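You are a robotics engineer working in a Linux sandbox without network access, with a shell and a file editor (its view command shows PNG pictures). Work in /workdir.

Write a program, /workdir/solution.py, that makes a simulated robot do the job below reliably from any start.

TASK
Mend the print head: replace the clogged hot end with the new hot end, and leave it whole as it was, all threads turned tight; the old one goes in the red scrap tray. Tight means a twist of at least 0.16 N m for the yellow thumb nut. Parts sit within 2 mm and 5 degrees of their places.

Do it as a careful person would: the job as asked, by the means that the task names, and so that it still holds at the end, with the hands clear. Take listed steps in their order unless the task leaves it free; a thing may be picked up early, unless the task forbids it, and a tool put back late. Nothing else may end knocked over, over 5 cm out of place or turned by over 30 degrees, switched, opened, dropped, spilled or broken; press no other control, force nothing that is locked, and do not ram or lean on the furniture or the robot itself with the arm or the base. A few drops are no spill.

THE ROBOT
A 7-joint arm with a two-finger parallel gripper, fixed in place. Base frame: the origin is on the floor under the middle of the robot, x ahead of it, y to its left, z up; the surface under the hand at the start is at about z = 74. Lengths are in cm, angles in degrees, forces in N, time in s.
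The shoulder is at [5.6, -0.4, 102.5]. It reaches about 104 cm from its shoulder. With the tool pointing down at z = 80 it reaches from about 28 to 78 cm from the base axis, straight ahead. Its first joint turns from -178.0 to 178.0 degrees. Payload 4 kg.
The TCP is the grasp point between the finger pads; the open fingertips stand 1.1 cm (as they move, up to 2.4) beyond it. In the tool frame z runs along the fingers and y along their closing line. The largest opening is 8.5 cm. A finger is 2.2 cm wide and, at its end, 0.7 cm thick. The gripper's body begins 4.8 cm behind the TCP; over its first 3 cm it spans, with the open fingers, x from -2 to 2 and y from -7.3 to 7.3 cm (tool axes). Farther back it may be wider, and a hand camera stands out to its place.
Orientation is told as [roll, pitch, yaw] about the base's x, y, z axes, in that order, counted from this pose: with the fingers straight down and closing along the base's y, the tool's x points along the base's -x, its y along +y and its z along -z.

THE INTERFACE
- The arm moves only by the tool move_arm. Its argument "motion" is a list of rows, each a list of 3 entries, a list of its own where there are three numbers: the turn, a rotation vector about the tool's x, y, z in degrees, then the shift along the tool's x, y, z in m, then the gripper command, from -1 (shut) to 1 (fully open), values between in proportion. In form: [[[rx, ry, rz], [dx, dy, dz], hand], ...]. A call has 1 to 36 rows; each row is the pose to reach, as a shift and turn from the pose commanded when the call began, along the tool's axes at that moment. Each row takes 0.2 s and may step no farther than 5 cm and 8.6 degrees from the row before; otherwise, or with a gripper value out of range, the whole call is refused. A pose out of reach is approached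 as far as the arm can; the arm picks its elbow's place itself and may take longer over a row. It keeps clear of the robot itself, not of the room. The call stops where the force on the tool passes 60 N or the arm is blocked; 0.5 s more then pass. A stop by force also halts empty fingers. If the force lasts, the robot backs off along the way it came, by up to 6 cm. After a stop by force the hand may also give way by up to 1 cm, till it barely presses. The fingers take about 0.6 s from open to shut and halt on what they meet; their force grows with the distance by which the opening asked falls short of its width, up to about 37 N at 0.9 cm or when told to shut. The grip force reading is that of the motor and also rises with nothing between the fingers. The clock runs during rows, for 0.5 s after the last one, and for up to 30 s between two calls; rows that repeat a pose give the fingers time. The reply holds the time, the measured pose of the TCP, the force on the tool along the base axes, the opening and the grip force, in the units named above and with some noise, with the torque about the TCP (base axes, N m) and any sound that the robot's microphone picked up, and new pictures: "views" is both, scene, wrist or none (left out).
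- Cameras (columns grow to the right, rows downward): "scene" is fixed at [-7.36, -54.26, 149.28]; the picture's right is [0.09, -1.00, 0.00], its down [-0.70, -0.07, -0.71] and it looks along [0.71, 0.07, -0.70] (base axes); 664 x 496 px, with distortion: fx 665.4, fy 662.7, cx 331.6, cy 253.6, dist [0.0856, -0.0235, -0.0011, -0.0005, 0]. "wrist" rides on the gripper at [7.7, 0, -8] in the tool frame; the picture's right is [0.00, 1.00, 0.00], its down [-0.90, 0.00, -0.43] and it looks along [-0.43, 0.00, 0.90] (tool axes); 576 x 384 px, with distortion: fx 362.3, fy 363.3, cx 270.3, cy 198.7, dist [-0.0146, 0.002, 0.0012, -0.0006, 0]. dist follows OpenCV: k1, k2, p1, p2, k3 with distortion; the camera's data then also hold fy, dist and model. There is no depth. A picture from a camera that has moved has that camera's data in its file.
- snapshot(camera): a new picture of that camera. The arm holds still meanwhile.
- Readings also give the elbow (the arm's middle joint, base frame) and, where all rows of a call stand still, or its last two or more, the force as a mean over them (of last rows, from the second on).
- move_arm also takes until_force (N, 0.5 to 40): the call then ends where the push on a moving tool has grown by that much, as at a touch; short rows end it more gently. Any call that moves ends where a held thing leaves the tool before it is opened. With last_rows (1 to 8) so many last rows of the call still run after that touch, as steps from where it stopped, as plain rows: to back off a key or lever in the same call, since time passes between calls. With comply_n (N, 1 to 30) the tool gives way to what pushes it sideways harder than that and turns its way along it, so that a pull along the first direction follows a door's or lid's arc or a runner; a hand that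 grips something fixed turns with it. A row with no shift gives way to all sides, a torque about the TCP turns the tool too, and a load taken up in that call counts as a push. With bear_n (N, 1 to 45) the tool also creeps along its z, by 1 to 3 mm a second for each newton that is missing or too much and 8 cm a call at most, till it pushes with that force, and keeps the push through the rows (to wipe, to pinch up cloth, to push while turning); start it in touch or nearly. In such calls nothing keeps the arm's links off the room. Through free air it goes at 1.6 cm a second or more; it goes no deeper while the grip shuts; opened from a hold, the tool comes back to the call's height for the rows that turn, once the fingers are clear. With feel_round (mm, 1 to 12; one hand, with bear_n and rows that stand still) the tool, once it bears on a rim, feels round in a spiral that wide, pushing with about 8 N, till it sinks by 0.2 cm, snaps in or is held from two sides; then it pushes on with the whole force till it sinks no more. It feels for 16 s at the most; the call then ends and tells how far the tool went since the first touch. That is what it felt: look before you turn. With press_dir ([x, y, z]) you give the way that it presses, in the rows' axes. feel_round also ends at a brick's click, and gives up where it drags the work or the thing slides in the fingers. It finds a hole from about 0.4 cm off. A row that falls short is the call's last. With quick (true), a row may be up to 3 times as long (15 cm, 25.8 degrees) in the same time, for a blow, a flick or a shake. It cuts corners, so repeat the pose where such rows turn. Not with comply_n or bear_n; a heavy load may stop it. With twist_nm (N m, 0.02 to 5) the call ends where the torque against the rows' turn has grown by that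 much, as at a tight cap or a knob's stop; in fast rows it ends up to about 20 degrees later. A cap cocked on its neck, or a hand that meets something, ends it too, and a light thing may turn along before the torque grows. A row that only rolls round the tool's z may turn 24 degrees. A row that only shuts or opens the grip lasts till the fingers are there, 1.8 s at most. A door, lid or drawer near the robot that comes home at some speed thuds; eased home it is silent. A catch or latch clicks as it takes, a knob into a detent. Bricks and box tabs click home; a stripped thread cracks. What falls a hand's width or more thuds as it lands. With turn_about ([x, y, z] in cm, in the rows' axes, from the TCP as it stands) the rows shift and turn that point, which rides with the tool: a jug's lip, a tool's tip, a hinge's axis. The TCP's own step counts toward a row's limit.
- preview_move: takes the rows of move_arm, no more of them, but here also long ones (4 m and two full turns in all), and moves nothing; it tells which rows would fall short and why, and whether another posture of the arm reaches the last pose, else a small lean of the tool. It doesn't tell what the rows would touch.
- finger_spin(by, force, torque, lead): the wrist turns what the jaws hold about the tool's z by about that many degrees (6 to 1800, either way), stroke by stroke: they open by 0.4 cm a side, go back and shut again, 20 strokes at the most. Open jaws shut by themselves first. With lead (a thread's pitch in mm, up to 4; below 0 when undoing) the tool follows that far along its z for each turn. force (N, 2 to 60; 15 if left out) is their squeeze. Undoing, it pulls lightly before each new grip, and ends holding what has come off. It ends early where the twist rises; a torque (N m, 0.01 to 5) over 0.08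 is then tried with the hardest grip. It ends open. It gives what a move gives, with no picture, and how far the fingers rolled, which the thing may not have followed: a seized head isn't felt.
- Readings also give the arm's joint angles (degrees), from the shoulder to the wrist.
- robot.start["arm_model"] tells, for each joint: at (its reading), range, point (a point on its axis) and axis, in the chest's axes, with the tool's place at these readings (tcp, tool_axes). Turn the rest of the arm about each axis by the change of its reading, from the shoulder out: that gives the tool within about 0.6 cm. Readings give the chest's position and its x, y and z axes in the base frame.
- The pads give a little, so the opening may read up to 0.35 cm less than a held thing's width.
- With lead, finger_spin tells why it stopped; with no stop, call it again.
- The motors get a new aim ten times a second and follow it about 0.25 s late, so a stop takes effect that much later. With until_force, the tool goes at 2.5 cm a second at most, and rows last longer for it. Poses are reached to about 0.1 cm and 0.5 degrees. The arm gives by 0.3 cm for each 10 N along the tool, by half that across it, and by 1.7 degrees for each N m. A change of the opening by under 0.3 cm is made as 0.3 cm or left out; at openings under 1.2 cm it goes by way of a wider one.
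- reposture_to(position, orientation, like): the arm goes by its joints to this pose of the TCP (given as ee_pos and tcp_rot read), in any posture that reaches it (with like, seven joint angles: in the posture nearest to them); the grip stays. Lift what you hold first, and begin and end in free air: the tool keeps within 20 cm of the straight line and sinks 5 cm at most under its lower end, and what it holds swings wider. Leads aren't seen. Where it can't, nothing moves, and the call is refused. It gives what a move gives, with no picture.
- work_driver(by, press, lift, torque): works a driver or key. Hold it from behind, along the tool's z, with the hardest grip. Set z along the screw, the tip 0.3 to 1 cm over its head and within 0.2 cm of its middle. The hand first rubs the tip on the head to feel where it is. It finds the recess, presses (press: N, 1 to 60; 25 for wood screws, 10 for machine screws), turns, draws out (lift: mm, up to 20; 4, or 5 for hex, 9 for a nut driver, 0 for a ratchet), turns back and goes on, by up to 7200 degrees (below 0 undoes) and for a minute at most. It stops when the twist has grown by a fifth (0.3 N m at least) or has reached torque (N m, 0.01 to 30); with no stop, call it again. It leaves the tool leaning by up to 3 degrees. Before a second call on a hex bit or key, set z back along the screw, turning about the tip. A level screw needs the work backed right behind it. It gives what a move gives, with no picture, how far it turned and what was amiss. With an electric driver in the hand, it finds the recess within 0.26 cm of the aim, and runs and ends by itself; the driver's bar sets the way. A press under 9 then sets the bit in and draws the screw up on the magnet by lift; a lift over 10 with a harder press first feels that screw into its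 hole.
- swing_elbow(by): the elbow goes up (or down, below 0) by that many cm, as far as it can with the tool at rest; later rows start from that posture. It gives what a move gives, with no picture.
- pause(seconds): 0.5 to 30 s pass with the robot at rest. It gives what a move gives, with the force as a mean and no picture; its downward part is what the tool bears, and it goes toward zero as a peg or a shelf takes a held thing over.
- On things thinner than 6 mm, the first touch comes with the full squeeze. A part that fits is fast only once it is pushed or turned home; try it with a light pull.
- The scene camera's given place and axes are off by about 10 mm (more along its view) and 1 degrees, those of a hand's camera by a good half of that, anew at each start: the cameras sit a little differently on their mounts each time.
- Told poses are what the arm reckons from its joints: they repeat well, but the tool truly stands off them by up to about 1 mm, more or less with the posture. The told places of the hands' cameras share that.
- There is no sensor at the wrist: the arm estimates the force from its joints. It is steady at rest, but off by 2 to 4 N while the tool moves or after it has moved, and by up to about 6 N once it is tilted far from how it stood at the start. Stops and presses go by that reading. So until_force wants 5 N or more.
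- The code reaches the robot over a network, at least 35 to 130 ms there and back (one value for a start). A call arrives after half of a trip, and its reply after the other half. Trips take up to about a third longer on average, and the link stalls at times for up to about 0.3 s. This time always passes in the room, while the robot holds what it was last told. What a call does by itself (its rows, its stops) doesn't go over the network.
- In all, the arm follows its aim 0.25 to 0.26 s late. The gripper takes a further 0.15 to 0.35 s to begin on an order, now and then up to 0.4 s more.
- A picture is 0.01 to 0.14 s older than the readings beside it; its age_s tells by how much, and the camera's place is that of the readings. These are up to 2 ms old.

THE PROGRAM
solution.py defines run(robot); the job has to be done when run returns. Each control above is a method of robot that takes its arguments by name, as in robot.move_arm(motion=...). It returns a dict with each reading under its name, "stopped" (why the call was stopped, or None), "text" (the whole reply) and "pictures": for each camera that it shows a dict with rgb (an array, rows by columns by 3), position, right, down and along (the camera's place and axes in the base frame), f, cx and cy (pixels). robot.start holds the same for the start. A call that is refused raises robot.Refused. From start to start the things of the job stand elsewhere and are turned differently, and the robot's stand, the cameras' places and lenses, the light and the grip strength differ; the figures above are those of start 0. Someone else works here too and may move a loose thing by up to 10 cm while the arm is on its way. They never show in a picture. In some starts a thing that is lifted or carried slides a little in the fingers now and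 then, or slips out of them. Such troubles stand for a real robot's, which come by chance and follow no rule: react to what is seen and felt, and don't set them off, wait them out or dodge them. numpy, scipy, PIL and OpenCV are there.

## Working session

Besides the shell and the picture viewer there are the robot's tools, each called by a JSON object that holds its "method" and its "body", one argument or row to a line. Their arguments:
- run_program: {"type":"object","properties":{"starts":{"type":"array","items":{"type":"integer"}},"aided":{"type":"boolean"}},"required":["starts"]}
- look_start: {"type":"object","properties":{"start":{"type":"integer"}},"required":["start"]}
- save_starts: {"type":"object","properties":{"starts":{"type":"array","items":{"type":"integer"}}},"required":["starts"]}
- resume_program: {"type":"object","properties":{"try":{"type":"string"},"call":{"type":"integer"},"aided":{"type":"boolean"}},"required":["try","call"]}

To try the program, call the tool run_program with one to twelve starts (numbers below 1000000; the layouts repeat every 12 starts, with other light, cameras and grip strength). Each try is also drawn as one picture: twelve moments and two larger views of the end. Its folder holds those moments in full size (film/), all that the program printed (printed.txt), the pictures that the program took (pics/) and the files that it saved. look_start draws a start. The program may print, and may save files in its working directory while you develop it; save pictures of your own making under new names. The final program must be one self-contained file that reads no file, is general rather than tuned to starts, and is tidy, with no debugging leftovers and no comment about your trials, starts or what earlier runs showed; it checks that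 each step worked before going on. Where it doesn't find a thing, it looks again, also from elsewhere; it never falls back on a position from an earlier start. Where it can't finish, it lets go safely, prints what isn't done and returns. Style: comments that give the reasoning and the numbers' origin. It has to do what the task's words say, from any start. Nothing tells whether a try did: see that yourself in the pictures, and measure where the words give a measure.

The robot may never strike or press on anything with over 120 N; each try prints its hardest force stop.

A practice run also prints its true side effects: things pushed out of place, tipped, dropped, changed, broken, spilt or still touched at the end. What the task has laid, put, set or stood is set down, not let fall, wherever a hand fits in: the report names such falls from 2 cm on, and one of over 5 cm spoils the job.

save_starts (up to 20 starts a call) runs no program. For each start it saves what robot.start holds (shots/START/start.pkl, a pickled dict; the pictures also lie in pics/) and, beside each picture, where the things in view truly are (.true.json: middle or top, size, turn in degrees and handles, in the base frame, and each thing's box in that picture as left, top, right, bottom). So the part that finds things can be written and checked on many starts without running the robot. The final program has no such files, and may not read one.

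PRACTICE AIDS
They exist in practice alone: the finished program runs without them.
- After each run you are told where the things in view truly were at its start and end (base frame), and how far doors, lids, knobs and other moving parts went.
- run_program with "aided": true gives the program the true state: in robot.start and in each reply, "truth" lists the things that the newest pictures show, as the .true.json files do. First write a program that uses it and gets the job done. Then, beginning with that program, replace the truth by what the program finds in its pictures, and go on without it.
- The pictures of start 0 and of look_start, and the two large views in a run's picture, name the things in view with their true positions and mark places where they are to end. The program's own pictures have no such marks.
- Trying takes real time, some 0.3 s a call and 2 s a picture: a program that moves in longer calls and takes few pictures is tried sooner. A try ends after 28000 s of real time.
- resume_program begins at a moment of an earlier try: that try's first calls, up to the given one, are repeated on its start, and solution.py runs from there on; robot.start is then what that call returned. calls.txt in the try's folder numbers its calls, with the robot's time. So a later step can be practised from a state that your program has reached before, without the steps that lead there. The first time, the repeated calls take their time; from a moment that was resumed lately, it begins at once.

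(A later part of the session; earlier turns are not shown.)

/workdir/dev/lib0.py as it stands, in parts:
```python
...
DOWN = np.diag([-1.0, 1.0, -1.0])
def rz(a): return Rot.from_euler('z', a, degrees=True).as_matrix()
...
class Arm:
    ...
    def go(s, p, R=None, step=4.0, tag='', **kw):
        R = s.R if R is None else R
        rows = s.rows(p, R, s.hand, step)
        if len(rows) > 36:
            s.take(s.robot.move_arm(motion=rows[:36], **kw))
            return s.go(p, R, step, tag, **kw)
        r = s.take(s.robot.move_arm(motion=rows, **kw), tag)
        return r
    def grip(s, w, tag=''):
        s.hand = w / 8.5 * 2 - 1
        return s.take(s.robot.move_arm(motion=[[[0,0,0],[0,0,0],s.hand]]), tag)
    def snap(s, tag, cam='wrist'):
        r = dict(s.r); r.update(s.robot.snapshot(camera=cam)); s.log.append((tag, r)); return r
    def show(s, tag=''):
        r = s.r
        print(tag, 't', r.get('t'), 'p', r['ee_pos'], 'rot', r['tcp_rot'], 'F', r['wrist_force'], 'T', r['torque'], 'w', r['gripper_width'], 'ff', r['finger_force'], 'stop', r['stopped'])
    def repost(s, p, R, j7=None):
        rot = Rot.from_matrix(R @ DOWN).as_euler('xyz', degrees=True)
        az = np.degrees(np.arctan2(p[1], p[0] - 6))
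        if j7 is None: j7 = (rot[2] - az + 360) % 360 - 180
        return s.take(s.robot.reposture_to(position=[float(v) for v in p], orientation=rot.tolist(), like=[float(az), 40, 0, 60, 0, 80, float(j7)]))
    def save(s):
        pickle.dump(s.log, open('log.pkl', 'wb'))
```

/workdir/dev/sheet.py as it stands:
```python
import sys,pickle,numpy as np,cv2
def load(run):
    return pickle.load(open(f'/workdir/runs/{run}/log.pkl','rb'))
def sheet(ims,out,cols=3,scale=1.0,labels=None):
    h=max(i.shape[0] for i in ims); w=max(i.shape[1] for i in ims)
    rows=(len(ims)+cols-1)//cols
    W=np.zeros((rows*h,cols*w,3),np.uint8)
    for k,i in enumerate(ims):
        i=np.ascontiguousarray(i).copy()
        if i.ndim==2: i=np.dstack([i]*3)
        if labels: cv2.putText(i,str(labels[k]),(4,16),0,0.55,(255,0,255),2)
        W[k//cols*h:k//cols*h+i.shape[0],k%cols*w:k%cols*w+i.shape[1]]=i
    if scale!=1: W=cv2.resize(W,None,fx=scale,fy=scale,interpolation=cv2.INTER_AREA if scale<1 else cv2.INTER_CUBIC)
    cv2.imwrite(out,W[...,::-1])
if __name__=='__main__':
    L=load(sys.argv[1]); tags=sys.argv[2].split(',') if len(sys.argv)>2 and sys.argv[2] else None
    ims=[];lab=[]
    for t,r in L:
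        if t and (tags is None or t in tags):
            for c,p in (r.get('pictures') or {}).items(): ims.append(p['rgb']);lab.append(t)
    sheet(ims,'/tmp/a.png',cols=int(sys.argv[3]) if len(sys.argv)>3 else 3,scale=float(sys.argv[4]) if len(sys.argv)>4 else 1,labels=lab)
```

{"method": "resume_program", "body": {
  "try": "runs/006_start7",
  "call": 46,
  "aided": true
}}

```text
start 7: the program ran to its end; ended at 402 s after 58 calls; force stops 0; side effects: hr nut1 is still touched; picture: runs/007_start7/film.png
truly, at the start (base frame, cm): new hot end middle [60.3, -12.8, 75.1], turned 99.0 degrees; orange fan shroud middle [69.0, -5.0, 77.5], turned -90.0 degrees; black cooling fan middle [69.0, -5.0, 79.6], turned -90.0 degrees; teal fan grille middle [69.0, -5.0, 80.5], turned -90.0 degrees; yellow thumb nut middle [67.0, -3.0, 81.6], turned -90.0 degrees; yellow thumb nut middle [71.0, -7.0, 81.6], turned -90.0 degrees; clogged hot end middle [68.7, -5.0, 77.5], turned -90.0 degrees; spare part rest middle [69.0, -28.0, 75.0], turned -90.0 degrees
truly, at the end (base frame, cm): new hot end middle [60.3, -12.8, 75.1], turned 99.0 degrees; orange fan shroud middle [69.0, -5.0, 77.5], turned -90.0 degrees; black cooling fan middle [69.0, -5.0, 79.6], turned -90.0 degrees; teal fan grille middle [69.0, -5.0, 80.5], turned -90.0 degrees; yellow thumb nut middle [55.0, 5.1, 74.7], turned -4.0 degrees; yellow thumb nut middle [71.0, -7.0, 85.4], turned 151.0 degrees; clogged hot end middle [68.7, -5.0, 77.5], turned -90.0 degrees; red scrap tray top [73.0, 24.0, 74.4], turned -87.0 degrees; leaflet middle [93.9, -14.9, 87.3], turned -88.0 degrees; spare part rest middle [69.0, -28.0, 75.0], turned -90.0 degrees; red scrap tray middle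 [73.0, 24.0, 75.4], turned -87.0 degrees
1.6, 0.5, -4.4] T [-0.05, 0.3, 0.1] w 2.4 ff 20.1 stop None
back t 348.8 p [71.04, -6.95, 83.71] rot [-0.4, 0.0, 39.8] F [0.4, 0.6, -0.3] T [-0.07, -0.04, 0.03] w 3.6 ff 0.0 stop None
15.464827537536621
grip t 350.0 p [71.06, -6.98, 83.57] rot [-0.3, 0.0, 39.9] F [-0.7, 0.2, -1.0] T [-0.07, -0.17, 0.0] w 2.4 ff 20.3 stop None
turn t 355.2 p [71.03, -7.01, 83.65] rot [0.1, -0.3, -19.8] F [-0.1, 2.2, 0.4] T [-0.25, 0.13, -0.06] w 2.35 ff 19.6 stop None
[-24.7, 69.5, -61.7, 50.2, 56.2, 83.0, 141.9]
pull t 356.2 p [71.03, -7.01, 83.65] rot [0.1, -0.3, -20.0] F [1.0, 1.9, -4.2] T [-0.26, 0.11, -0.05] w 2.35 ff 19.9 stop None
back t 363.7 p [71.04, -7.03, 83.62] rot [-0.5, 0.0, 40.0] F [1.2, 2.4, -0.2] T [-0.26, 0.11, 0.01] w 3.55 ff 0.1 stop None
9.993794679641724
grip t 365.0 p [71.01, -7.0, 83.72] rot [-0.4, 0.0, 40.0] F [0.3, 2.5, 0.6] T [-0.2, 0.07, -0.03] w 2.28 ff 21.2 stop None
turn t 370.2 p [70.98, -6.98, 83.77] rot [0.1, -0.4, -19.6] F [-2.2, 2.9, 1.0] T [-0.37, -0.05, 0.02] w 2.28 ff 19.5 stop None
[-25.4, 70.9, -66.4, 50.3, 60.5, 84.9, 140.7]
pull t 371.2 p [70.98, -6.97, 83.77] rot [0.0, -0.4, -19.9] F [0.4, 2.1, -1.9] T [-0.34, -0.01, 0.04] w 2.28 ff 19.8 stop None
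back t 378.4 p [71.03, -7.03, 83.8] rot [-0.4, -0.1, 39.7] F [0.6, -0.8, 0.4] T [0.07, 0.09, 0.0] w 3.55 ff 0.0 stop None
13.208024740219116
grip t 379.6 p [71.02, -6.99, 83.75] rot [-0.3, -0.1, 40.3] F [0.9, 0.2, 0.2] T [0.0, 0.15, 0.03] w 2.4 ff 20.2 stop None
turn t 384.8 p [71.0, -7.02, 83.81] rot [0.1, -0.4, -19.8] F [-0.2, 1.6, 0.5] T [-0.13, 0.13, 0.01] w 2.4 ff 20.3 stop None
[-25.4, 70.9, -66.2, 50.3, 60.3, 84.8, 140.6]
pull t 385.8 p [71.0, -7.01, 83.82] rot [0.1, -0.4, -20.0] F [1.0, 1.2, -4.0] T [-0.14, 0.13, 0.01] w 2.4 ff 20.6 stop None
back t 393.1 p [71.04, -6.99, 83.82] rot [-0.4, -0.2, 39.8] F [-0.7, 1.3, -0.9] T [-0.23, -0.09, 0.0] w 3.6 ff 0.1 stop None
9.541658639907837
grip t 394.5 p [71.01, -7.0, 83.79] rot [-0.3, -0.2, 40.0] F [-1.1, 1.6, -0.1] T [-0.23, -0.08, -0.01] w 2.4 ff 20.3 stop None
turn t 399.7 p [71.04, -7.0, 83.86] rot [0.2, -0.4, -19.7] F [0.4, 0.3, 0.1] T [-0.06, -0.01, 0.03] w 2.4 ff 20.6 stop None
[-25.4, 70.8, -66.2, 50.2, 60.3, 84.8, 140.8]
pull t 400.7 p [71.03, -6.99, 84.07] rot [0.2, -0.4, -19.8] F [-0.1, 1.0, 0.9] T [-0.21, -0.08, 0.03] w 2.4 ff 20.8 stop None
up t 401.5 p [70.99, -7.0, 87.06] rot [0.2, -0.4, -19.8] F [1.2, 1.5, 0.1] T [-0.33, 0.28, 0.07] w 2.4 ff 20.7 stop None
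[([55.0, 5.1, 74.7], -4.0, 0), ([71.0, -7.0, 85.4], 151.0, 1)]
```

```bash
cd /workdir; tail -2 runs/007_start7/calls.txt; cat dev/lib0.py > solution.py; cat >> solution.py <<'EOF'

def run(robot):
    import time
    a = Arm(robot); a.hand=1.9/8.5*2-1
    c=np.array([69,-5.]); H=rz(0)
    def at(x, y, z): return np.array([c[0], c[1], 0]) + H @ [x, y, z]
    def tr(n): print([(t['centre'],t['yaw'],t['tilt']) for t in a.log[-1][1]['truth'] if n in t['name']])
    a.go(at(-14,15,87), rz(-90)@DOWN); a.go(at(-14,15,77)); 
    a.go(at(-14,15,75.5), until_force=6); a.show('touch'); a.grip(4); a.go(at(-14,15,88)); 
    R=rz(180)@DOWN
    a.repost(at(0,0,88), R); a.grip(6.5)
    for name,zb,park in [('grille',80.1,(-14,3)),('fan',79.1,(-22,3)),('shroud',76.0,(-22,12))]:
        a.go(at(0,0,85),R); a.snap(name+'_before')
        a.go(at(-2,0,85),rz(90)@DOWN); a.snap(name+'_before90'); a.go(at(0,0,85),R)
        zt = zb+0.15+2.15 if name!='shroud' else 79.3
        a.go(at(0,0,zt),R); a.show(name)
        a.grip(4.5); a.show('grip'); a.snap(name+'_grip'); z0=a.p[2]
        a.go(a.p+[0,0,83-zb],step=0.7); a.show('lift'); a.snap(name+'_lift'); tr(name)
        a.go(at(*park,a.p[2]),R); a.go(at(*park,z0-zb+74.5),R)
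        a.go(at(*park,z0-zb+73.5),R, until_force=6); a.show('touch'); print(z0-zb+74)
        a.grip(6.5); a.go(at(*park,81),R); a.snap(name+'_parked'); tr(name)
        a.go(at(*park,86),R)
    a.go(at(0,0,85),R); a.snap('hot'); 
    a.go(at(0,0,85),rz(90)@DOWN); a.snap('hot90'); a.go(at(0,0,85),R)
    a.grip(3.3); a.go(at(0,0,79.3),R); a.show('hot'); a.snap('hot_at')
    a.save()
EOF
```

```text
103 401.5 s move_arm
104 401.6 s snapshot
```

{"method": "resume_program", "body": {
  "try": "runs/007_start7",
  "call": 104,
  "aided": true
}}

```text
start 7: the program ran to its end; ended at 489 s after 66 calls; force stops 0; side effects: none; picture: runs/008_start7/film.png
truly, at the start (base frame, cm): new hot end middle [60.3, -12.8, 75.1], turned 99.0 degrees; orange fan shroud middle [69.0, -5.0, 77.5], turned -90.0 degrees; black cooling fan middle [69.0, -5.0, 79.6], turned -90.0 degrees; teal fan grille middle [69.0, -5.0, 80.5], turned -90.0 degrees; yellow thumb nut middle [67.0, -3.0, 81.6], turned -90.0 degrees; yellow thumb nut middle [71.0, -7.0, 81.6], turned -90.0 degrees; clogged hot end middle [68.7, -5.0, 77.5], turned -90.0 degrees; spare part rest middle [69.0, -28.0, 75.0], turned -90.0 degrees
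truly, at the end (base frame, cm): new hot end middle [60.3, -12.8, 75.1], turned 99.0 degrees; orange fan shroud middle [47.1, 7.0, 75.5], turned -90.0 degrees; black cooling fan middle [47.1, -2.1, 74.5], turned -90.0 degrees; teal fan grille middle [55.0, -2.0, 74.4], turned -90.0 degrees; yellow thumb nut middle [55.0, 5.1, 74.7], turned -4.0 degrees; yellow thumb nut middle [55.0, 10.0, 74.7], turned 80.0 degrees; clogged hot end middle [68.7, -5.0, 77.5], turned -90.0 degrees; red scrap tray top [73.0, 24.0, 74.4], turned -87.0 degrees; spare part rest middle [69.0, -28.0, 75.0], turned -90.0 degrees; leaflet middle [93.9, -14.9, 87.3], turned -88.0 degrees; red scrap tray middle [73.0, 24.0, 75.4], turned -87.0 degrees
s on the row's line, as far along as the tool got
grille t 421.9 p [69.05, -5.05, 82.42] rot [-0.1, 0.2, -180.0] F [-0.7, 2.5, 1.3] T [-0.45, -0.15, 0.03] w 6.48 ff 0.0 stop None
grip t 423.1 p [69.02, -5.05, 82.41] rot [-0.1, 0.2, -180.0] F [-0.2, 2.7, 0.9] T [-0.51, -0.08, 0.02] w 4.99 ff 20.8 stop None
lift t 424.9 p [68.98, -5.03, 85.33] rot [-0.1, 0.2, -180.0] F [-0.6, 1.5, -1.3] T [-0.17, -0.14, -0.03] w 4.99 ff 20.6 stop None
[([69.0, -5.1, 83.4], -90.0, 0)]
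touch t 429.1 p [55.02, -1.96, 76.29] rot [0.2, 0.0, -179.9] F [0.0, 0.8, 1.1] T [-0.12, 0.09, 0.04] w 4.99 ff 20.8 stop stopped in row 1: the force on the tool changed by as much as was asked; the commanded pose now lies on the row's line, as far along as the tool got
76.31
[([55.0, -2.0, 74.4], -90.0, 0)]
fan t 442.4 p [68.89, -5.01, 81.34] rot [-0.3, -0.1, 179.7] F [-0.6, 0.3, -1.2] T [-0.04, -0.02, 0.05] w 6.53 ff 0.1 stop None
grip t 443.8 p [68.89, -5.01, 81.37] rot [-0.2, -0.1, 179.7] F [-0.3, 0.3, -1.3] T [-0.04, 0.04, 0.05] w 4.99 ff 20.3 stop None
lift t 446.5 p [68.96, -5.05, 85.12] rot [-0.2, -0.1, 179.7] F [0.5, -1.0, -0.9] T [0.14, 0.01, 0.04] w 4.99 ff 20.1 stop None
[([69.0, -5.0, 77.5], -90.0, 0), ([69.0, -5.1, 83.4], -90.0, 0), ([55.0, -2.0, 74.4], -90.0, 0)]
touch t 451.0 p [47.02, -2.08, 76.23] rot [0.0, -0.3, 180.0] F [0.6, 2.4, 1.0] T [-0.21, 0.18, 0.05] w 4.99 ff 20.9 stop stopped in row 1: the force on the tool changed by as much as was asked; the commanded pose now lies on the row's line, as far along as the tool got
76.27000000000001
[([69.0, -5.0, 77.5], -90.0, 0), ([47.1, -2.1, 74.5], -90.0, 0), ([55.0, -2.0, 74.4], -90.0, 0)]
shroud t 464.4 p [68.98, -4.95, 79.37] rot [0.0, -0.2, -179.9] F [-1.5, 0.2, -0.8] T [-0.04, -0.11, 0.04] w 6.53 ff 0.1 stop None
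grip t 465.6 p [68.97, -4.95, 79.37] rot [0.0, -0.2, -179.9] F [-1.5, 0.2, -0.7] T [-0.04, -0.12, 0.06] w 4.99 ff 24.5 stop None
lift t 468.4 p [68.97, -4.98, 86.34] rot [0.0, -0.2, -179.9] F [-1.6, 1.7, -0.9] T [-0.24, -0.12, -0.02] w 4.99 ff 24.8 stop None
[([69.0, -5.0, 84.5], -90.0, 0)]
touch t 473.1 p [47.08, 6.97, 77.67] rot [0.0, 0.1, 180.0] F [-0.1, 2.6, -0.6] T [-0.37, 0.0, 0.02] w 4.99 ff 24.2 stop stopped in row 1: the force on the tool changed by as much as was asked; the commanded pose now lies on the row's line, as far along as the tool got
77.37
[([47.1, 7.0, 75.5], -90.0, 0)]
hot t 488.5 p [68.99, -4.96, 79.22] rot [-0.2, -0.1, 179.9] F [-0.2, 0.8, -0.7] T [-0.07, -0.02, -0.02] w 3.31 ff 0.0 stop None
```

```bash
cd /workdir; python3 dev/sheet.py 008_start7 grille_before,grille_grip,grille_lift,grille_parked,fan_before,fan_grip,fan_lift,fan_parked,shroud_before,shroud_grip,shroud_lift,shroud_parked,hot,hot90,hot_at 3
```

```text
(no output)
```

View /tmp/a.png

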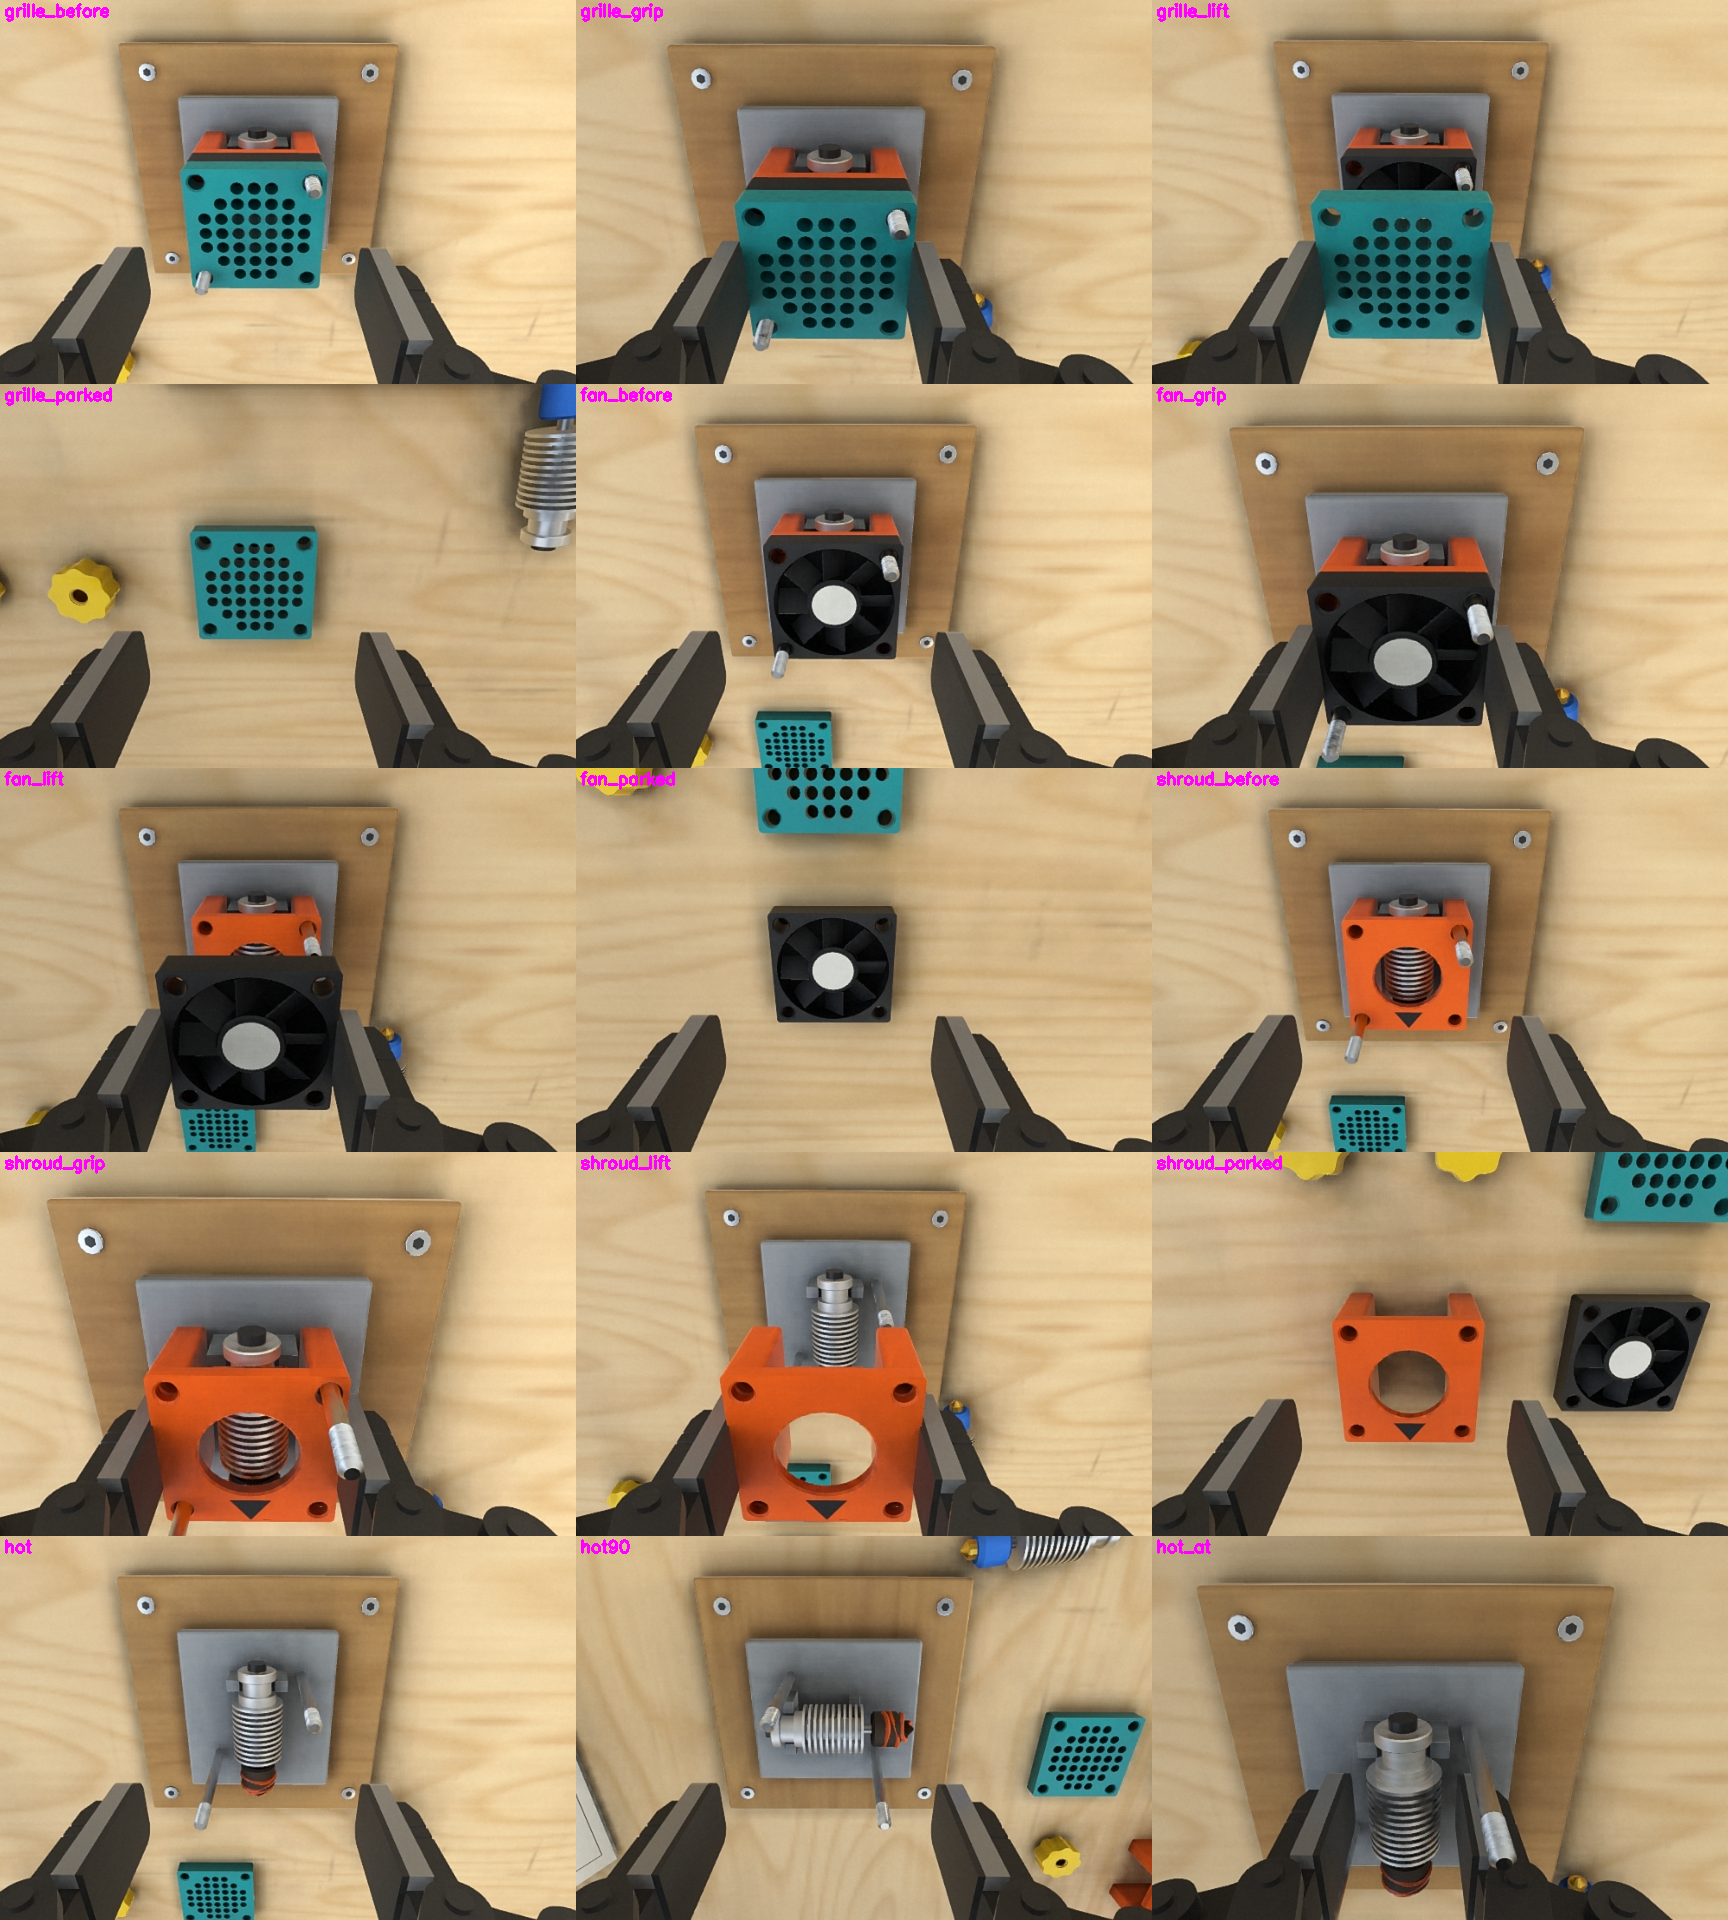

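```bash
cd /workdir && tail -2 runs/008_start7/calls.txt; cat dev/lib0.py > solution.py; cat >> solution.py <<'EOF'

def run(robot):
    a = Arm(robot); a.hand=3.3/8.5*2-1
    c=np.array([69,-5.]); H=rz(0)
    def at(x, y, z): return np.array([c[0], c[1], 0]) + H @ [x, y, z]
    def tr(n): print([(t['centre'],t['yaw'],t['tilt']) for t in a.log[-1][1]['truth'] if n in t['name']])
    R=rz(180)@DOWN
    a.grip(1.6); a.show('grip'); a.snap('old_grip')
    a.go(a.p+[0,0,1],step=0.3); a.show('lift'); a.go(a.p+[0,0,6],step=1); a.snap('old_lift'); tr('clog')
    a.go([72,22,86],R); a.go([72,22,78],R); a.go([72,22,76],R,until_force=10); a.show('tray'); a.snap('tray'); a.grip(3.5); a.go([72,22,86],R); a.snap('tray2'); tr('clog')
    a.go(at(0,0,86),R)
    for w in (180,135,90,45):
        a.go(at(0,0,84.6),rz(w)@DOWN); a.snap('cr%d'%w)
    a.grip(8.5)
    for w in (90,180):
        a.go(at(0,0,80),rz(w)@DOWN) if w==180 else a.go(at(0,0,84),rz(w)@DOWN); a.snap('crl%d'%w)
    a.go(at(0,0,86),R)
    for w in (189,99):
        a.go([60.3,-12.8,86],rz(w)@DOWN); a.go([60.3,-12.8,80.5],rz(w)@DOWN); a.snap('new%d'%w);a.go([60.3,-12.8,86],rz(w)@DOWN)
    a.save()
EOF
```

```text
169 488.5 s move_arm
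170 488.6 s snapshot
```

{"method": "resume_program", "body": {
  "try": "runs/008_start7",
  "call": 170,
  "aided": true
}}

```text
start 7: the program ran to its end; ended at 528 s after 35 calls; force stops 0; side effects: none; picture: runs/009_start7/film.png
truly, at the start (base frame, cm): new hot end middle [60.3, -12.8, 75.1], turned 99.0 degrees; orange fan shroud middle [69.0, -5.0, 77.5], turned -90.0 degrees; black cooling fan middle [69.0, -5.0, 79.6], turned -90.0 degrees; teal fan grille middle [69.0, -5.0, 80.5], turned -90.0 degrees; yellow thumb nut middle [67.0, -3.0, 81.6], turned -90.0 degrees; yellow thumb nut middle [71.0, -7.0, 81.6], turned -90.0 degrees; clogged hot end middle [68.7, -5.0, 77.5], turned -90.0 degrees; spare part rest middle [69.0, -28.0, 75.0], turned -90.0 degrees
truly, at the end (base frame, cm): new hot end middle [60.3, -12.8, 75.1], turned 99.0 degrees; orange fan shroud middle [47.1, 7.0, 75.5], turned -90.0 degrees; black cooling fan middle [47.1, -2.1, 74.5], turned -90.0 degrees; teal fan grille middle [55.0, -2.0, 74.4], turned -90.0 degrees; yellow thumb nut middle [55.0, 5.1, 74.7], turned -4.0 degrees; yellow thumb nut middle [55.0, 10.0, 74.7], turned 80.0 degrees; clogged hot end middle [71.9, 21.4, 75.5], turned -90.0 degrees; red scrap tray top [73.1, 24.0, 74.4], turned -87.0 degrees; spare part rest middle [69.0, -28.0, 75.0], turned -90.0 degrees; leaflet middle [93.9, -14.9, 87.3], turned -88.0 degrees; red scrap tray middle [73.1, 24.0, 75.4], turned -87.0 degrees
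grip t 489.8 p [68.91, -4.98, 78.91] rot [-0.1, 0.0, -179.9] F [-0.7, 0.6, -0.6] T [-0.08, -0.12, -0.03] w 2.16 ff 28.9 stop None
lift t 491.3 p [68.91, -4.98, 78.91] rot [-0.1, 0.0, -179.9] F [5.4, 0.2, -16.4] T [-0.07, -0.33, -0.04] w 2.16 ff 29.2 stop None
[([68.8, -5.0, 84.5], -90.0, 0)]
tray t 497.9 p [72.05, 22.0, 76.95] rot [0.0, 0.0, -179.9] F [0.0, 0.6, 0.1] T [-0.08, -0.05, 0.18] w 2.16 ff 24.6 stop stopped in row 1: the force on the tool changed by as much as was asked; the commanded pose now lies on the row's line, as far along as the tool got
[([71.9, 21.4, 75.5], -90.0, 31)]
```

```bash
cd /workdir && python3 - <<'EOF'
import sys; sys.path.insert(0,'dev')
from sheet import *
L=load('009_start7')
for t,r in L[:6]: print(t,r['ee_pos'],r['wrist_force'],r['stopped'], r['text'][-100:].replace('\n',';'))
D={t:r for t,r in L if r.get('pictures')}
ims=[];lab=[]
for t in ['old_grip','old_lift','tray','tray2']:
    ims.append(D[t]['pictures']['wrist']['rgb']);lab.append(t)
for t in ['cr180','cr135','cr90','crl180','new189','new99']:
    im=D[t]['pictures']['wrist']['rgb'][90:282,116:404] if t not in('crl180',) else D[t]['pictures']['wrist']['rgb'][130:322,116:404]
    ims.append(cv2.resize(im,None,fx=2,fy=2,interpolation=cv2.INTER_CUBIC));lab.append(t)
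sheet(ims[:1]+ims[1:3]+ims[4:],'/tmp/a.png',3,labels=lab[:3]+lab[4:])
EOF
```

```text
 [68.92, -4.96, 78.93] [-1.0, 0.5, -0.8] None taken
 [68.91, -4.98, 78.91] [-0.7, 0.6, -0.6] None hest position: [-0.01, 0.02, 102.47];chest axes: [[1.0, 0.0, 0.0], [0.0, 1.0, 0.0], [0.0, 0.0, 1.0]]
old_grip [68.91, -4.98, 78.91] [-0.7, 0.6, -0.6] None taken
 [68.91, -4.98, 78.91] [5.4, 0.2, -16.4] None osition: [0.04, 0.02, 102.47];chest axes: [[1.0, 0.0, -0.0005], [0.0, 1.0, 0.0], [0.0005, 0.0, 1.0]]
 [68.94, -4.98, 86.0] [0.1, 1.2, -1.1] None hest position: [-0.01, 0.02, 102.47];chest axes: [[1.0, 0.0, 0.0], [0.0, 1.0, 0.0], [0.0, 0.0, 1.0]]
old_lift [68.94, -4.98, 86.0] [0.1, 1.2, -1.1] None taken
```

View /tmp/a.png

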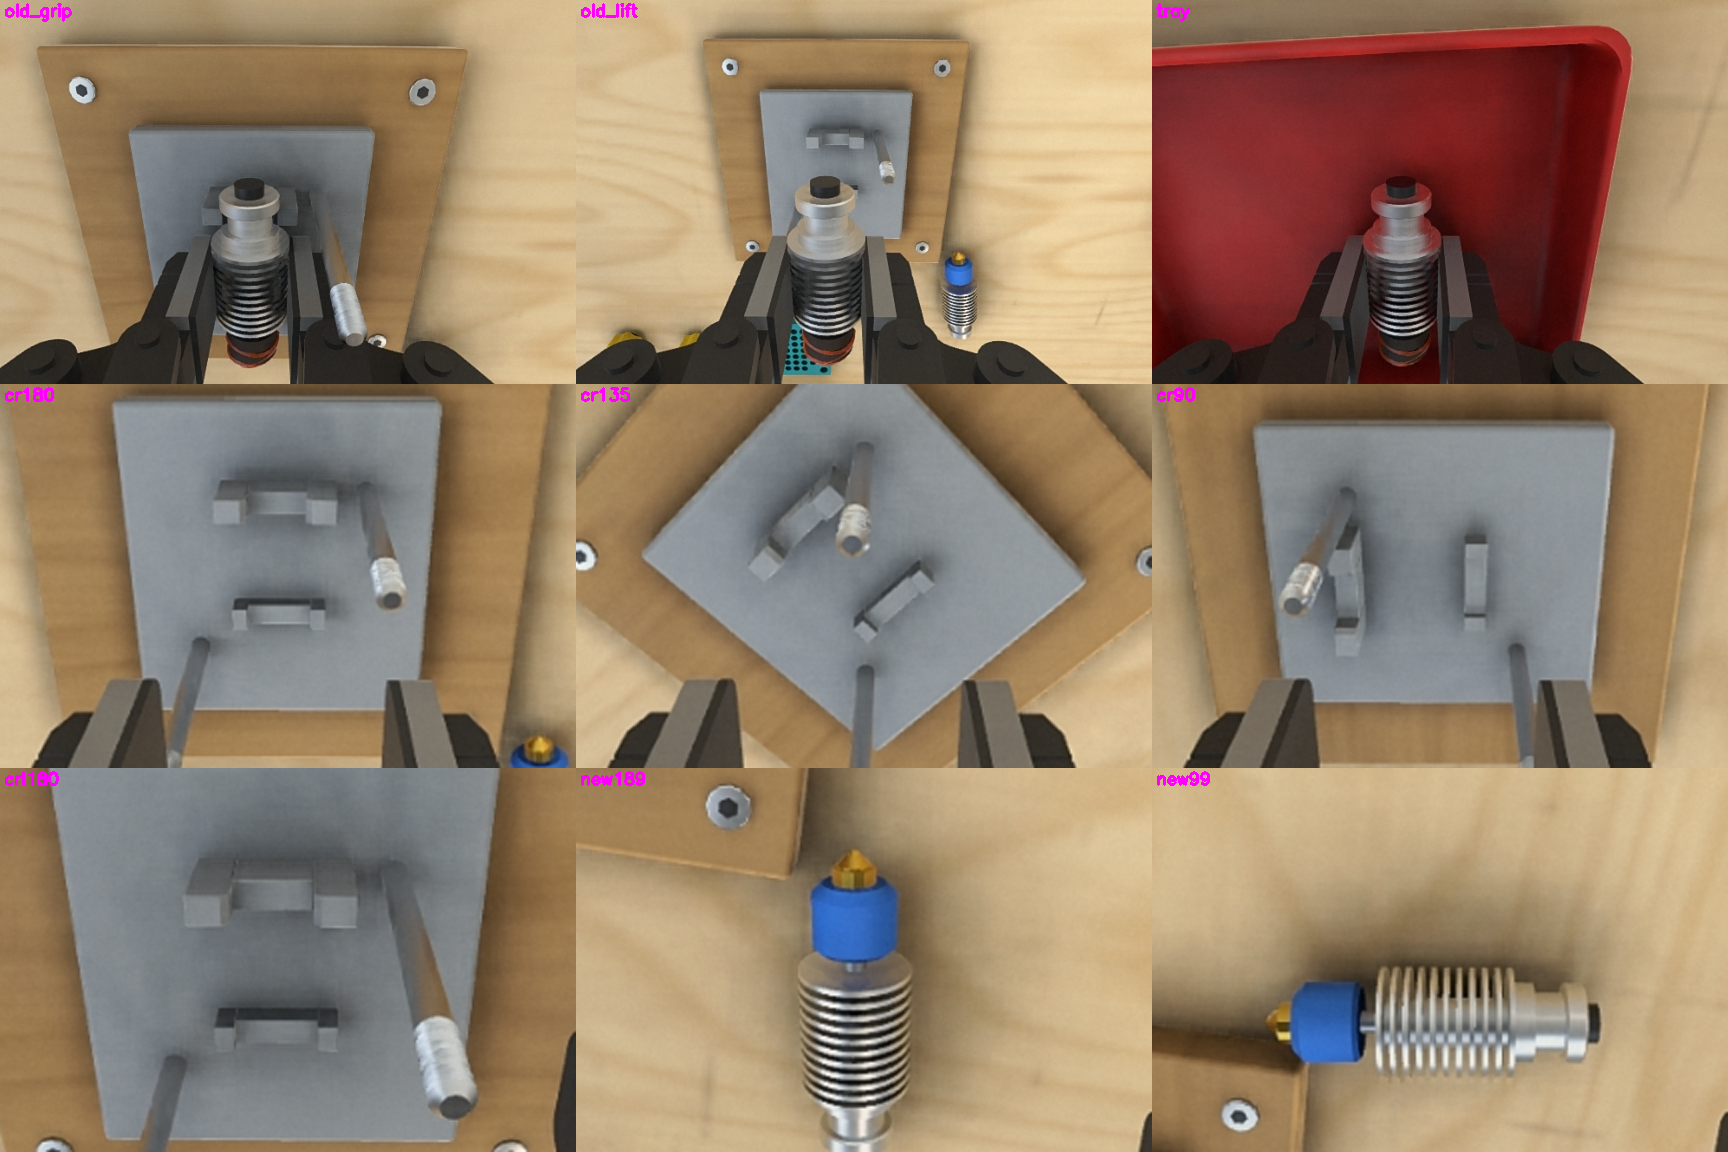

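```bash
cd /workdir && python3 - <<'EOF'
import sys; sys.path.insert(0,'dev')
from sheet import *
L=load('008_start7')
for t,r in L[-22:]+load('009_start7')[:12]:
    if not r.get('pictures'): print(r['t'],r['ee_pos'],r['tcp_rot'],r['wrist_force'],r['gripper_width'],(r['stopped'] or '')[:30],r['joint angles'], [k for k in r if k not in ('stopped', 'text', 't', 'ee_pos', 'tcp_rot', 'wrist_force', 'mean force', 'torque', 'gripper_width', 'finger_force', 'joint angles', 'elbow', 'chest position', 'chest axes','truth','pictures','joints allow a turn about the tool\'s z of')])
    else: print('   pic',t,r['pictures']['wrist']['position'])
EOF
```

```text
   pic shroud_before90 [ 67.16 -12.71  93.01]
462.6 [69.05, -5.02, 85.03] [0.0, -0.1, 180.0] [-0.4, -0.5, 0.0] 6.53  [-3.8, 53.8, 2.1, 57.3, -1.8, 69.0, 5.7] []
464.4 [68.98, -4.95, 79.37] [0.0, -0.2, -179.9] [-1.5, 0.2, -0.8] 6.53  [-3.8, 57.5, 2.0, 60.5, -1.9, 62.2, 5.8] []
465.6 [68.97, -4.95, 79.37] [0.0, -0.2, -179.9] [-1.5, 0.2, -0.7] 4.99  [-3.8, 57.5, 2.0, 60.5, -1.9, 62.2, 5.8] []
   pic shroud_grip [76.84 -5.06 87.26]
468.4 [68.97, -4.98, 86.34] [0.0, -0.2, -179.9] [-1.6, 1.7, -0.9] 4.99  [-3.8, 53.0, 2.0, 56.5, -1.7, 70.7, 5.7] []
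   pic shroud_lift [76.85 -5.09 94.26]
470.7 [46.96, 7.03, 86.27] [0.0, 0.0, -180.0] [-0.7, 1.1, -0.2] 4.99  [10.4, 27.7, 1.1, 108.0, -0.7, 44.3, -8.8] []
471.9 [47.07, 6.99, 77.85] [0.0, 0.1, 180.0] [0.2, 2.0, -0.2] 4.99  [10.1, 37.5, 0.9, 111.9, -1.1, 30.5, -8.5] []
473.1 [47.08, 6.97, 77.67] [0.0, 0.1, 180.0] [-0.1, 2.6, -0.6] 4.99 stopped in row 1: the force on [10.1, 37.7, 0.9, 112.0, -1.1, 30.3, -8.5] ['stopped in row 1']
474.3 [47.08, 6.97, 77.67] [0.0, 0.1, -180.0] [0.2, 2.4, -1.2] 6.53  [10.1, 37.7, 0.9, 112.0, -1.1, 30.3, -8.5] []
475.8 [47.01, 7.09, 80.87] [0.0, 0.0, -180.0] [0.9, -0.1, -0.7] 6.53  [10.4, 33.7, 1.0, 110.9, -0.9, 35.3, -8.7] []
   pic shroud_parked [54.81  6.98 88.79]
477.0 [46.93, 6.96, 86.06] [0.0, 0.2, -180.0] [0.2, 2.4, -1.4] 6.53  [10.3, 27.8, 1.1, 108.3, -0.7, 43.7, -8.8] []
479.8 [68.99, -5.02, 84.95] [0.0, -0.1, -180.0] [-2.5, 1.0, 0.6] 6.53  [-3.9, 53.7, 1.8, 57.6, -1.6, 68.8, 5.6] []
   pic hot [76.84 -5.11 92.91]
483.0 [69.0, -4.93, 85.02] [0.3, 0.1, 90.0] [0.2, 1.3, -0.2] 6.53  [4.5, 54.7, 21.7, 57.8, -18.5, 70.8, -75.1] []
   pic hot90 [ 69.16 -12.73  93.  ]
486.3 [69.04, -5.08, 85.04] [-0.1, 0.3, 179.9] [-1.0, 2.7, -1.4] 6.53  [-4.2, 53.5, 1.4, 58.0, -1.4, 68.3, 5.5] []
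487.5 [69.04, -5.07, 85.03] [-0.1, 0.3, 179.9] [-1.1, 2.7, -1.5] 3.31  [-4.2, 53.5, 1.4, 58.0, -1.4, 68.3, 5.5] []
488.5 [68.99, -4.96, 79.22] [-0.2, -0.1, 179.9] [-0.2, 0.8, -0.7] 3.31  [-4.1, 57.6, 1.4, 60.7, -1.5, 61.9, 5.4] []
   pic hot_at [76.81 -5.11 87.15]
   pic  [76.77 -5.08 86.85]
489.8 [68.91, -4.98, 78.91] [-0.1, 0.0, -179.9] [-0.7, 0.6, -0.6] 2.16  [-4.2, 57.6, 1.3, 61.1, -1.4, 61.3, 5.6] []
   pic old_grip [76.75 -5.11 86.84]
491.3 [68.91, -4.98, 78.91] [-0.1, 0.0, -179.9] [5.4, 0.2, -16.4] 2.16  [-4.2, 57.5, 1.3, 61.3, -1.4, 61.1, 5.6] []
493.2 [68.94, -4.98, 86.0] [-0.1, 0.0, -179.9] [0.1, 1.2, -1.1] 2.16  [-4.2, 53.0, 1.3, 57.2, -1.3, 69.8, 5.5] []
   pic old_lift [76.77 -5.11 93.96]
495.3 [72.05, 21.96, 85.88] [0.0, 0.0, -179.9] [0.3, -0.2, -0.7] 2.16  [18.8, 65.6, 2.5, 30.0, -2.3, 84.5, -17.5] []
496.3 [71.98, 22.07, 77.98] [-0.1, 0.0, -179.9] [1.4, 1.1, 0.0] 2.16  [19.0, 69.0, 2.3, 36.9, -2.3, 74.1, -17.5] []
497.9 [72.05, 22.0, 76.95] [0.0, 0.0, -179.9] [0.0, 0.6, 0.1] 2.16 stopped in row 1: the force on [18.9, 69.8, 2.3, 37.0, -2.3, 73.2, -17.4] ['stopped in row 1']
   pic tray [79.87 21.88 84.9 ]
499.3 [72.03, 21.99, 76.95] [0.0, 0.0, -179.9] [-0.3, 0.5, -0.4] 3.53  [18.9, 69.8, 2.3, 37.0, -2.3, 73.2, -17.4] []
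500.9 [71.94, 22.0, 86.03] [0.0, -0.2, 179.6] [-0.9, 1.3, -1.1] 3.53  [18.9, 65.6, 2.5, 29.6, -2.3, 85.0, -18.1] []
```

```bash
cd /workdir
cat > dev/geo.py <<'EOF'
import sys; sys.path.insert(0,'/workdir/dev')
from sheet import *
from scipy.spatial.transform import Rotation as Rot
from scipy.optimize import least_squares
def cam(p,corr):
    R=np.array([p['right'],p['down'],p['along']]).T; C=np.array(p['position'])
    return R@Rot.from_rotvec(corr[3:6]).as_matrix(), C+R@corr[:3]
def proj(p,corr,P):
    R,C=cam(p,corr); q=(np.atleast_2d(P)-C)@R; x,y=q[:,0]/q[:,2],q[:,1]/q[:,2]
    k1,k2,p1,p2,k3=p['dist']; r2=x*x+y*y; g=1+k1*r2+k2*r2*r2
    return np.c_[p['f']*(x*g+2*p1*x*y+p2*(r2+2*x*x))+p['cx'],p['fy']*(y*g+p1*(r2+2*y*y)+2*p2*x*y)+p['cy']]
def darkblobs(im):
    g=im.astype(np.float32).mean(2)
    bh=cv2.morphologyEx(cv2.GaussianBlur(g,(0,0),0.6),cv2.MORPH_BLACKHAT,cv2.getStructuringElement(cv2.MORPH_ELLIPSE,(19,19)))
    n,lab,st,ce=cv2.connectedComponentsWithStats((bh>35).astype(np.uint8))
    return ce[1:][(st[1:,4]>10)&(st[1:,4]<300)]
def screw(im,uv):
    g=im.astype(np.float32)[...,2]
    u,v=np.round(uv).astype(int)
    if u<16 or v<16 or u>im.shape[1]-17 or v>im.shape[0]-17: return None
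    w=cv2.resize(g[v-15:v+16,u-15:u+16],None,fx=8,fy=8,interpolation=cv2.INTER_CUBIC)
    t=(np.median(w)+np.percentile(w,97))/2
    m=(w>t).astype(np.uint8)
    cs,h=cv2.findContours(m,cv2.RETR_CCOMP,cv2.CHAIN_APPROX_NONE)
    best=None
    for c,hh in zip(cs,h[0]):
        if hh[3]>=0 and cv2.contourArea(c)>400:
            M=cv2.moments(c); best=np.array([M['m10'],M['m01']])/M['m00']
    return None if best is None else (best+0.5)/8-0.5+[u-15,v-15]
EOF
cat > /tmp/g1.py <<'EOF'
import sys; sys.path.insert(0,'/workdir/dev')
from geo import *
L=load('003_start7'); V=[(t,r['pictures']['wrist']) for t,r in L if r.get('pictures') and t in list('bcdefghij')]
# screws first
x=np.r_[np.zeros(6),69,-5,75.2,0,4.8,4.8, 80.9,0.57]
def model(x):
    H=Rot.from_euler('z',x[9]).as_matrix()
    S=np.array([[a*x[10],b*x[11],0] for a in(-1,1) for b in (-1,1)])@H.T+x[6:9]
    return S
for it in range(3):
    obs=[]
    for t,p in V:
        for k,uv in enumerate(proj(p,x,model(x))):
            best=None
            for d in ([0,0],[-10,0],[10,0],[0,10],[0,-10],[-10,10],[-10,-10],[10,10],[10,-10],[-20,0]) if it==0 else ([0,0],):
                s=screw(p['rgb'],uv+d)
                if s is not None: best=screw(p['rgb'],s); break
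            if best is not None: obs.append((p,k,best))
    f=lambda x: np.r_[np.concatenate([proj(p,x,model(x)[k])[0]-s for p,k,s in obs]),(x[8]-75.2)*10]
    r=least_squares(f,x,loss='soft_l1',f_scale=0.5); x=r.x; print(len(obs),np.round(x,4),np.round(np.median(abs(r.fun)),2))
print(np.round(r.fun[:-1].reshape(-1,2),1).tolist())
np.save('/tmp/x.npy',x)
# triangulate grille holes
from collections import defaultdict
for z in (80.7,80.8,80.9,81.0,81.1):
  pts=[]
  for t,p in V[1:]:
    R,C=cam(p,x); b=darkblobs(p['rgb'])
    K=np.array([[p['f'],0,p['cx']],[0,p['fy'],p['cy']],[0,0,1]])
    n=cv2.undistortPoints(b.reshape(-1,1,2),K,p['dist']).reshape(-1,2); d=np.c_[n,np.ones(len(n))]@R.T
    P=C+d*((z-C[2])/d[:,2:]); P=P[:,:2]-x[6:8]; pts.append(P[(abs(P).max(1)<2.3)&(np.linalg.norm(P,axis=1)<2.0)])
  P=np.concatenate(pts)
  f=lambda y:((P-y[1:3])/y[0]-np.round((P-y[1:3])/y[0])).ravel()*y[0]
  r=min((least_squares(f,[s,0,0],loss='soft_l1',f_scale=0.02) for s in (0.55,0.58,0.6,0.62)),key=lambda r:r.cost); print(z,len(P),r.x,np.median(abs(r.fun)))
EOF
python3 /tmp/g1.py
```

```text
26 [-1.7090e-01  3.8510e-01  1.0103e+00 -2.7000e-03  4.3800e-02 -8.9300e-02
  6.9192e+01 -5.1236e+00  7.5200e+01  9.3100e-02  5.0053e+00  4.9969e+00
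  8.0900e+01  5.7000e-01] 0.17
33 [ 2.25100e-01  4.16600e-01  1.02640e+00 -1.30000e-03  2.10000e-02
 -4.97000e-02  6.91934e+01 -5.11890e+00  7.51998e+01  5.00000e-02
  4.99920e+00  4.99610e+00  8.09000e+01  5.70000e-01] 0.12
33 [ 2.25100e-01  4.16600e-01  1.02640e+00 -1.30000e-03  2.10000e-02
 -4.97000e-02  6.91934e+01 -5.11890e+00  7.51998e+01  5.00000e-02
  4.99920e+00  4.99610e+00  8.09000e+01  5.70000e-01] 0.12
[[0.0, -0.1], [0.1, 0.0], [0.1, -0.1], [0.1, 0.0], [-0.1, 0.0], [-0.3, 0.0], [-0.1, -0.2], [-0.3, -0.1], [0.2, 0.2], [0.1, 0.2], [0.2, 0.1], [-0.2, 0.2], [-0.2, 0.1], [-0.3, -0.1], [-0.1, 0.1], [0.1, -0.0], [-0.1, -0.3], [0.1, -0.1], [0.6, 0.3], [0.5, 0.2], [0.3, 0.3], [0.5, 0.3], [-0.0, -0.0], [0.0, -0.2], [-0.1, -0.3], [0.1, -0.1], [-0.1, -0.1], [0.1, -0.2], [-0.1, -0.2], [-0.1, 0.1], [-0.1, 0.0], [-0.2, 0.1], [-0.1, 0.0]]
80.7 281 [ 0.60126163 -0.0150424   0.01137391] 0.0446061701831062
80.8 281 [ 0.59653944 -0.00569876  0.00482801] 0.04094580661917128
80.9 281 [5.91087879e-01 5.30046486e-03 3.12428765e-04] 0.052691489952408105
81.0 281 [ 0.58554261  0.02411393 -0.00739203] 0.07929734328355798
81.1 270 [ 0.57384742  0.05246675 -0.0214625 ] 0.10067390636752777
```

```bash
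cd /workdir && python3 - <<'EOF'
import sys; sys.path.insert(0,'dev')
from sheet import *
D={t:r['pictures']['wrist']['rgb'] for run in ('003_start7','006_start7','008_start7','009_start7') for t,r in load(run) if r.get('pictures') and 'wrist' in r['pictures']}
def crop(t,u,v,s=100): return cv2.resize(D[t][v-s:v+s,u-s:u+s],(600,600),interpolation=cv2.INTER_CUBIC)
sheet([crop('grille_lift',250,270),crop('fan_lift',250,280),crop('shroud_parked',257,220),crop('g',290,200,75),crop('up',250,274,60),crop('grille_parked',85,210,60)],'/tmp/a.png',3)
EOF
```

```text
(no output)
```

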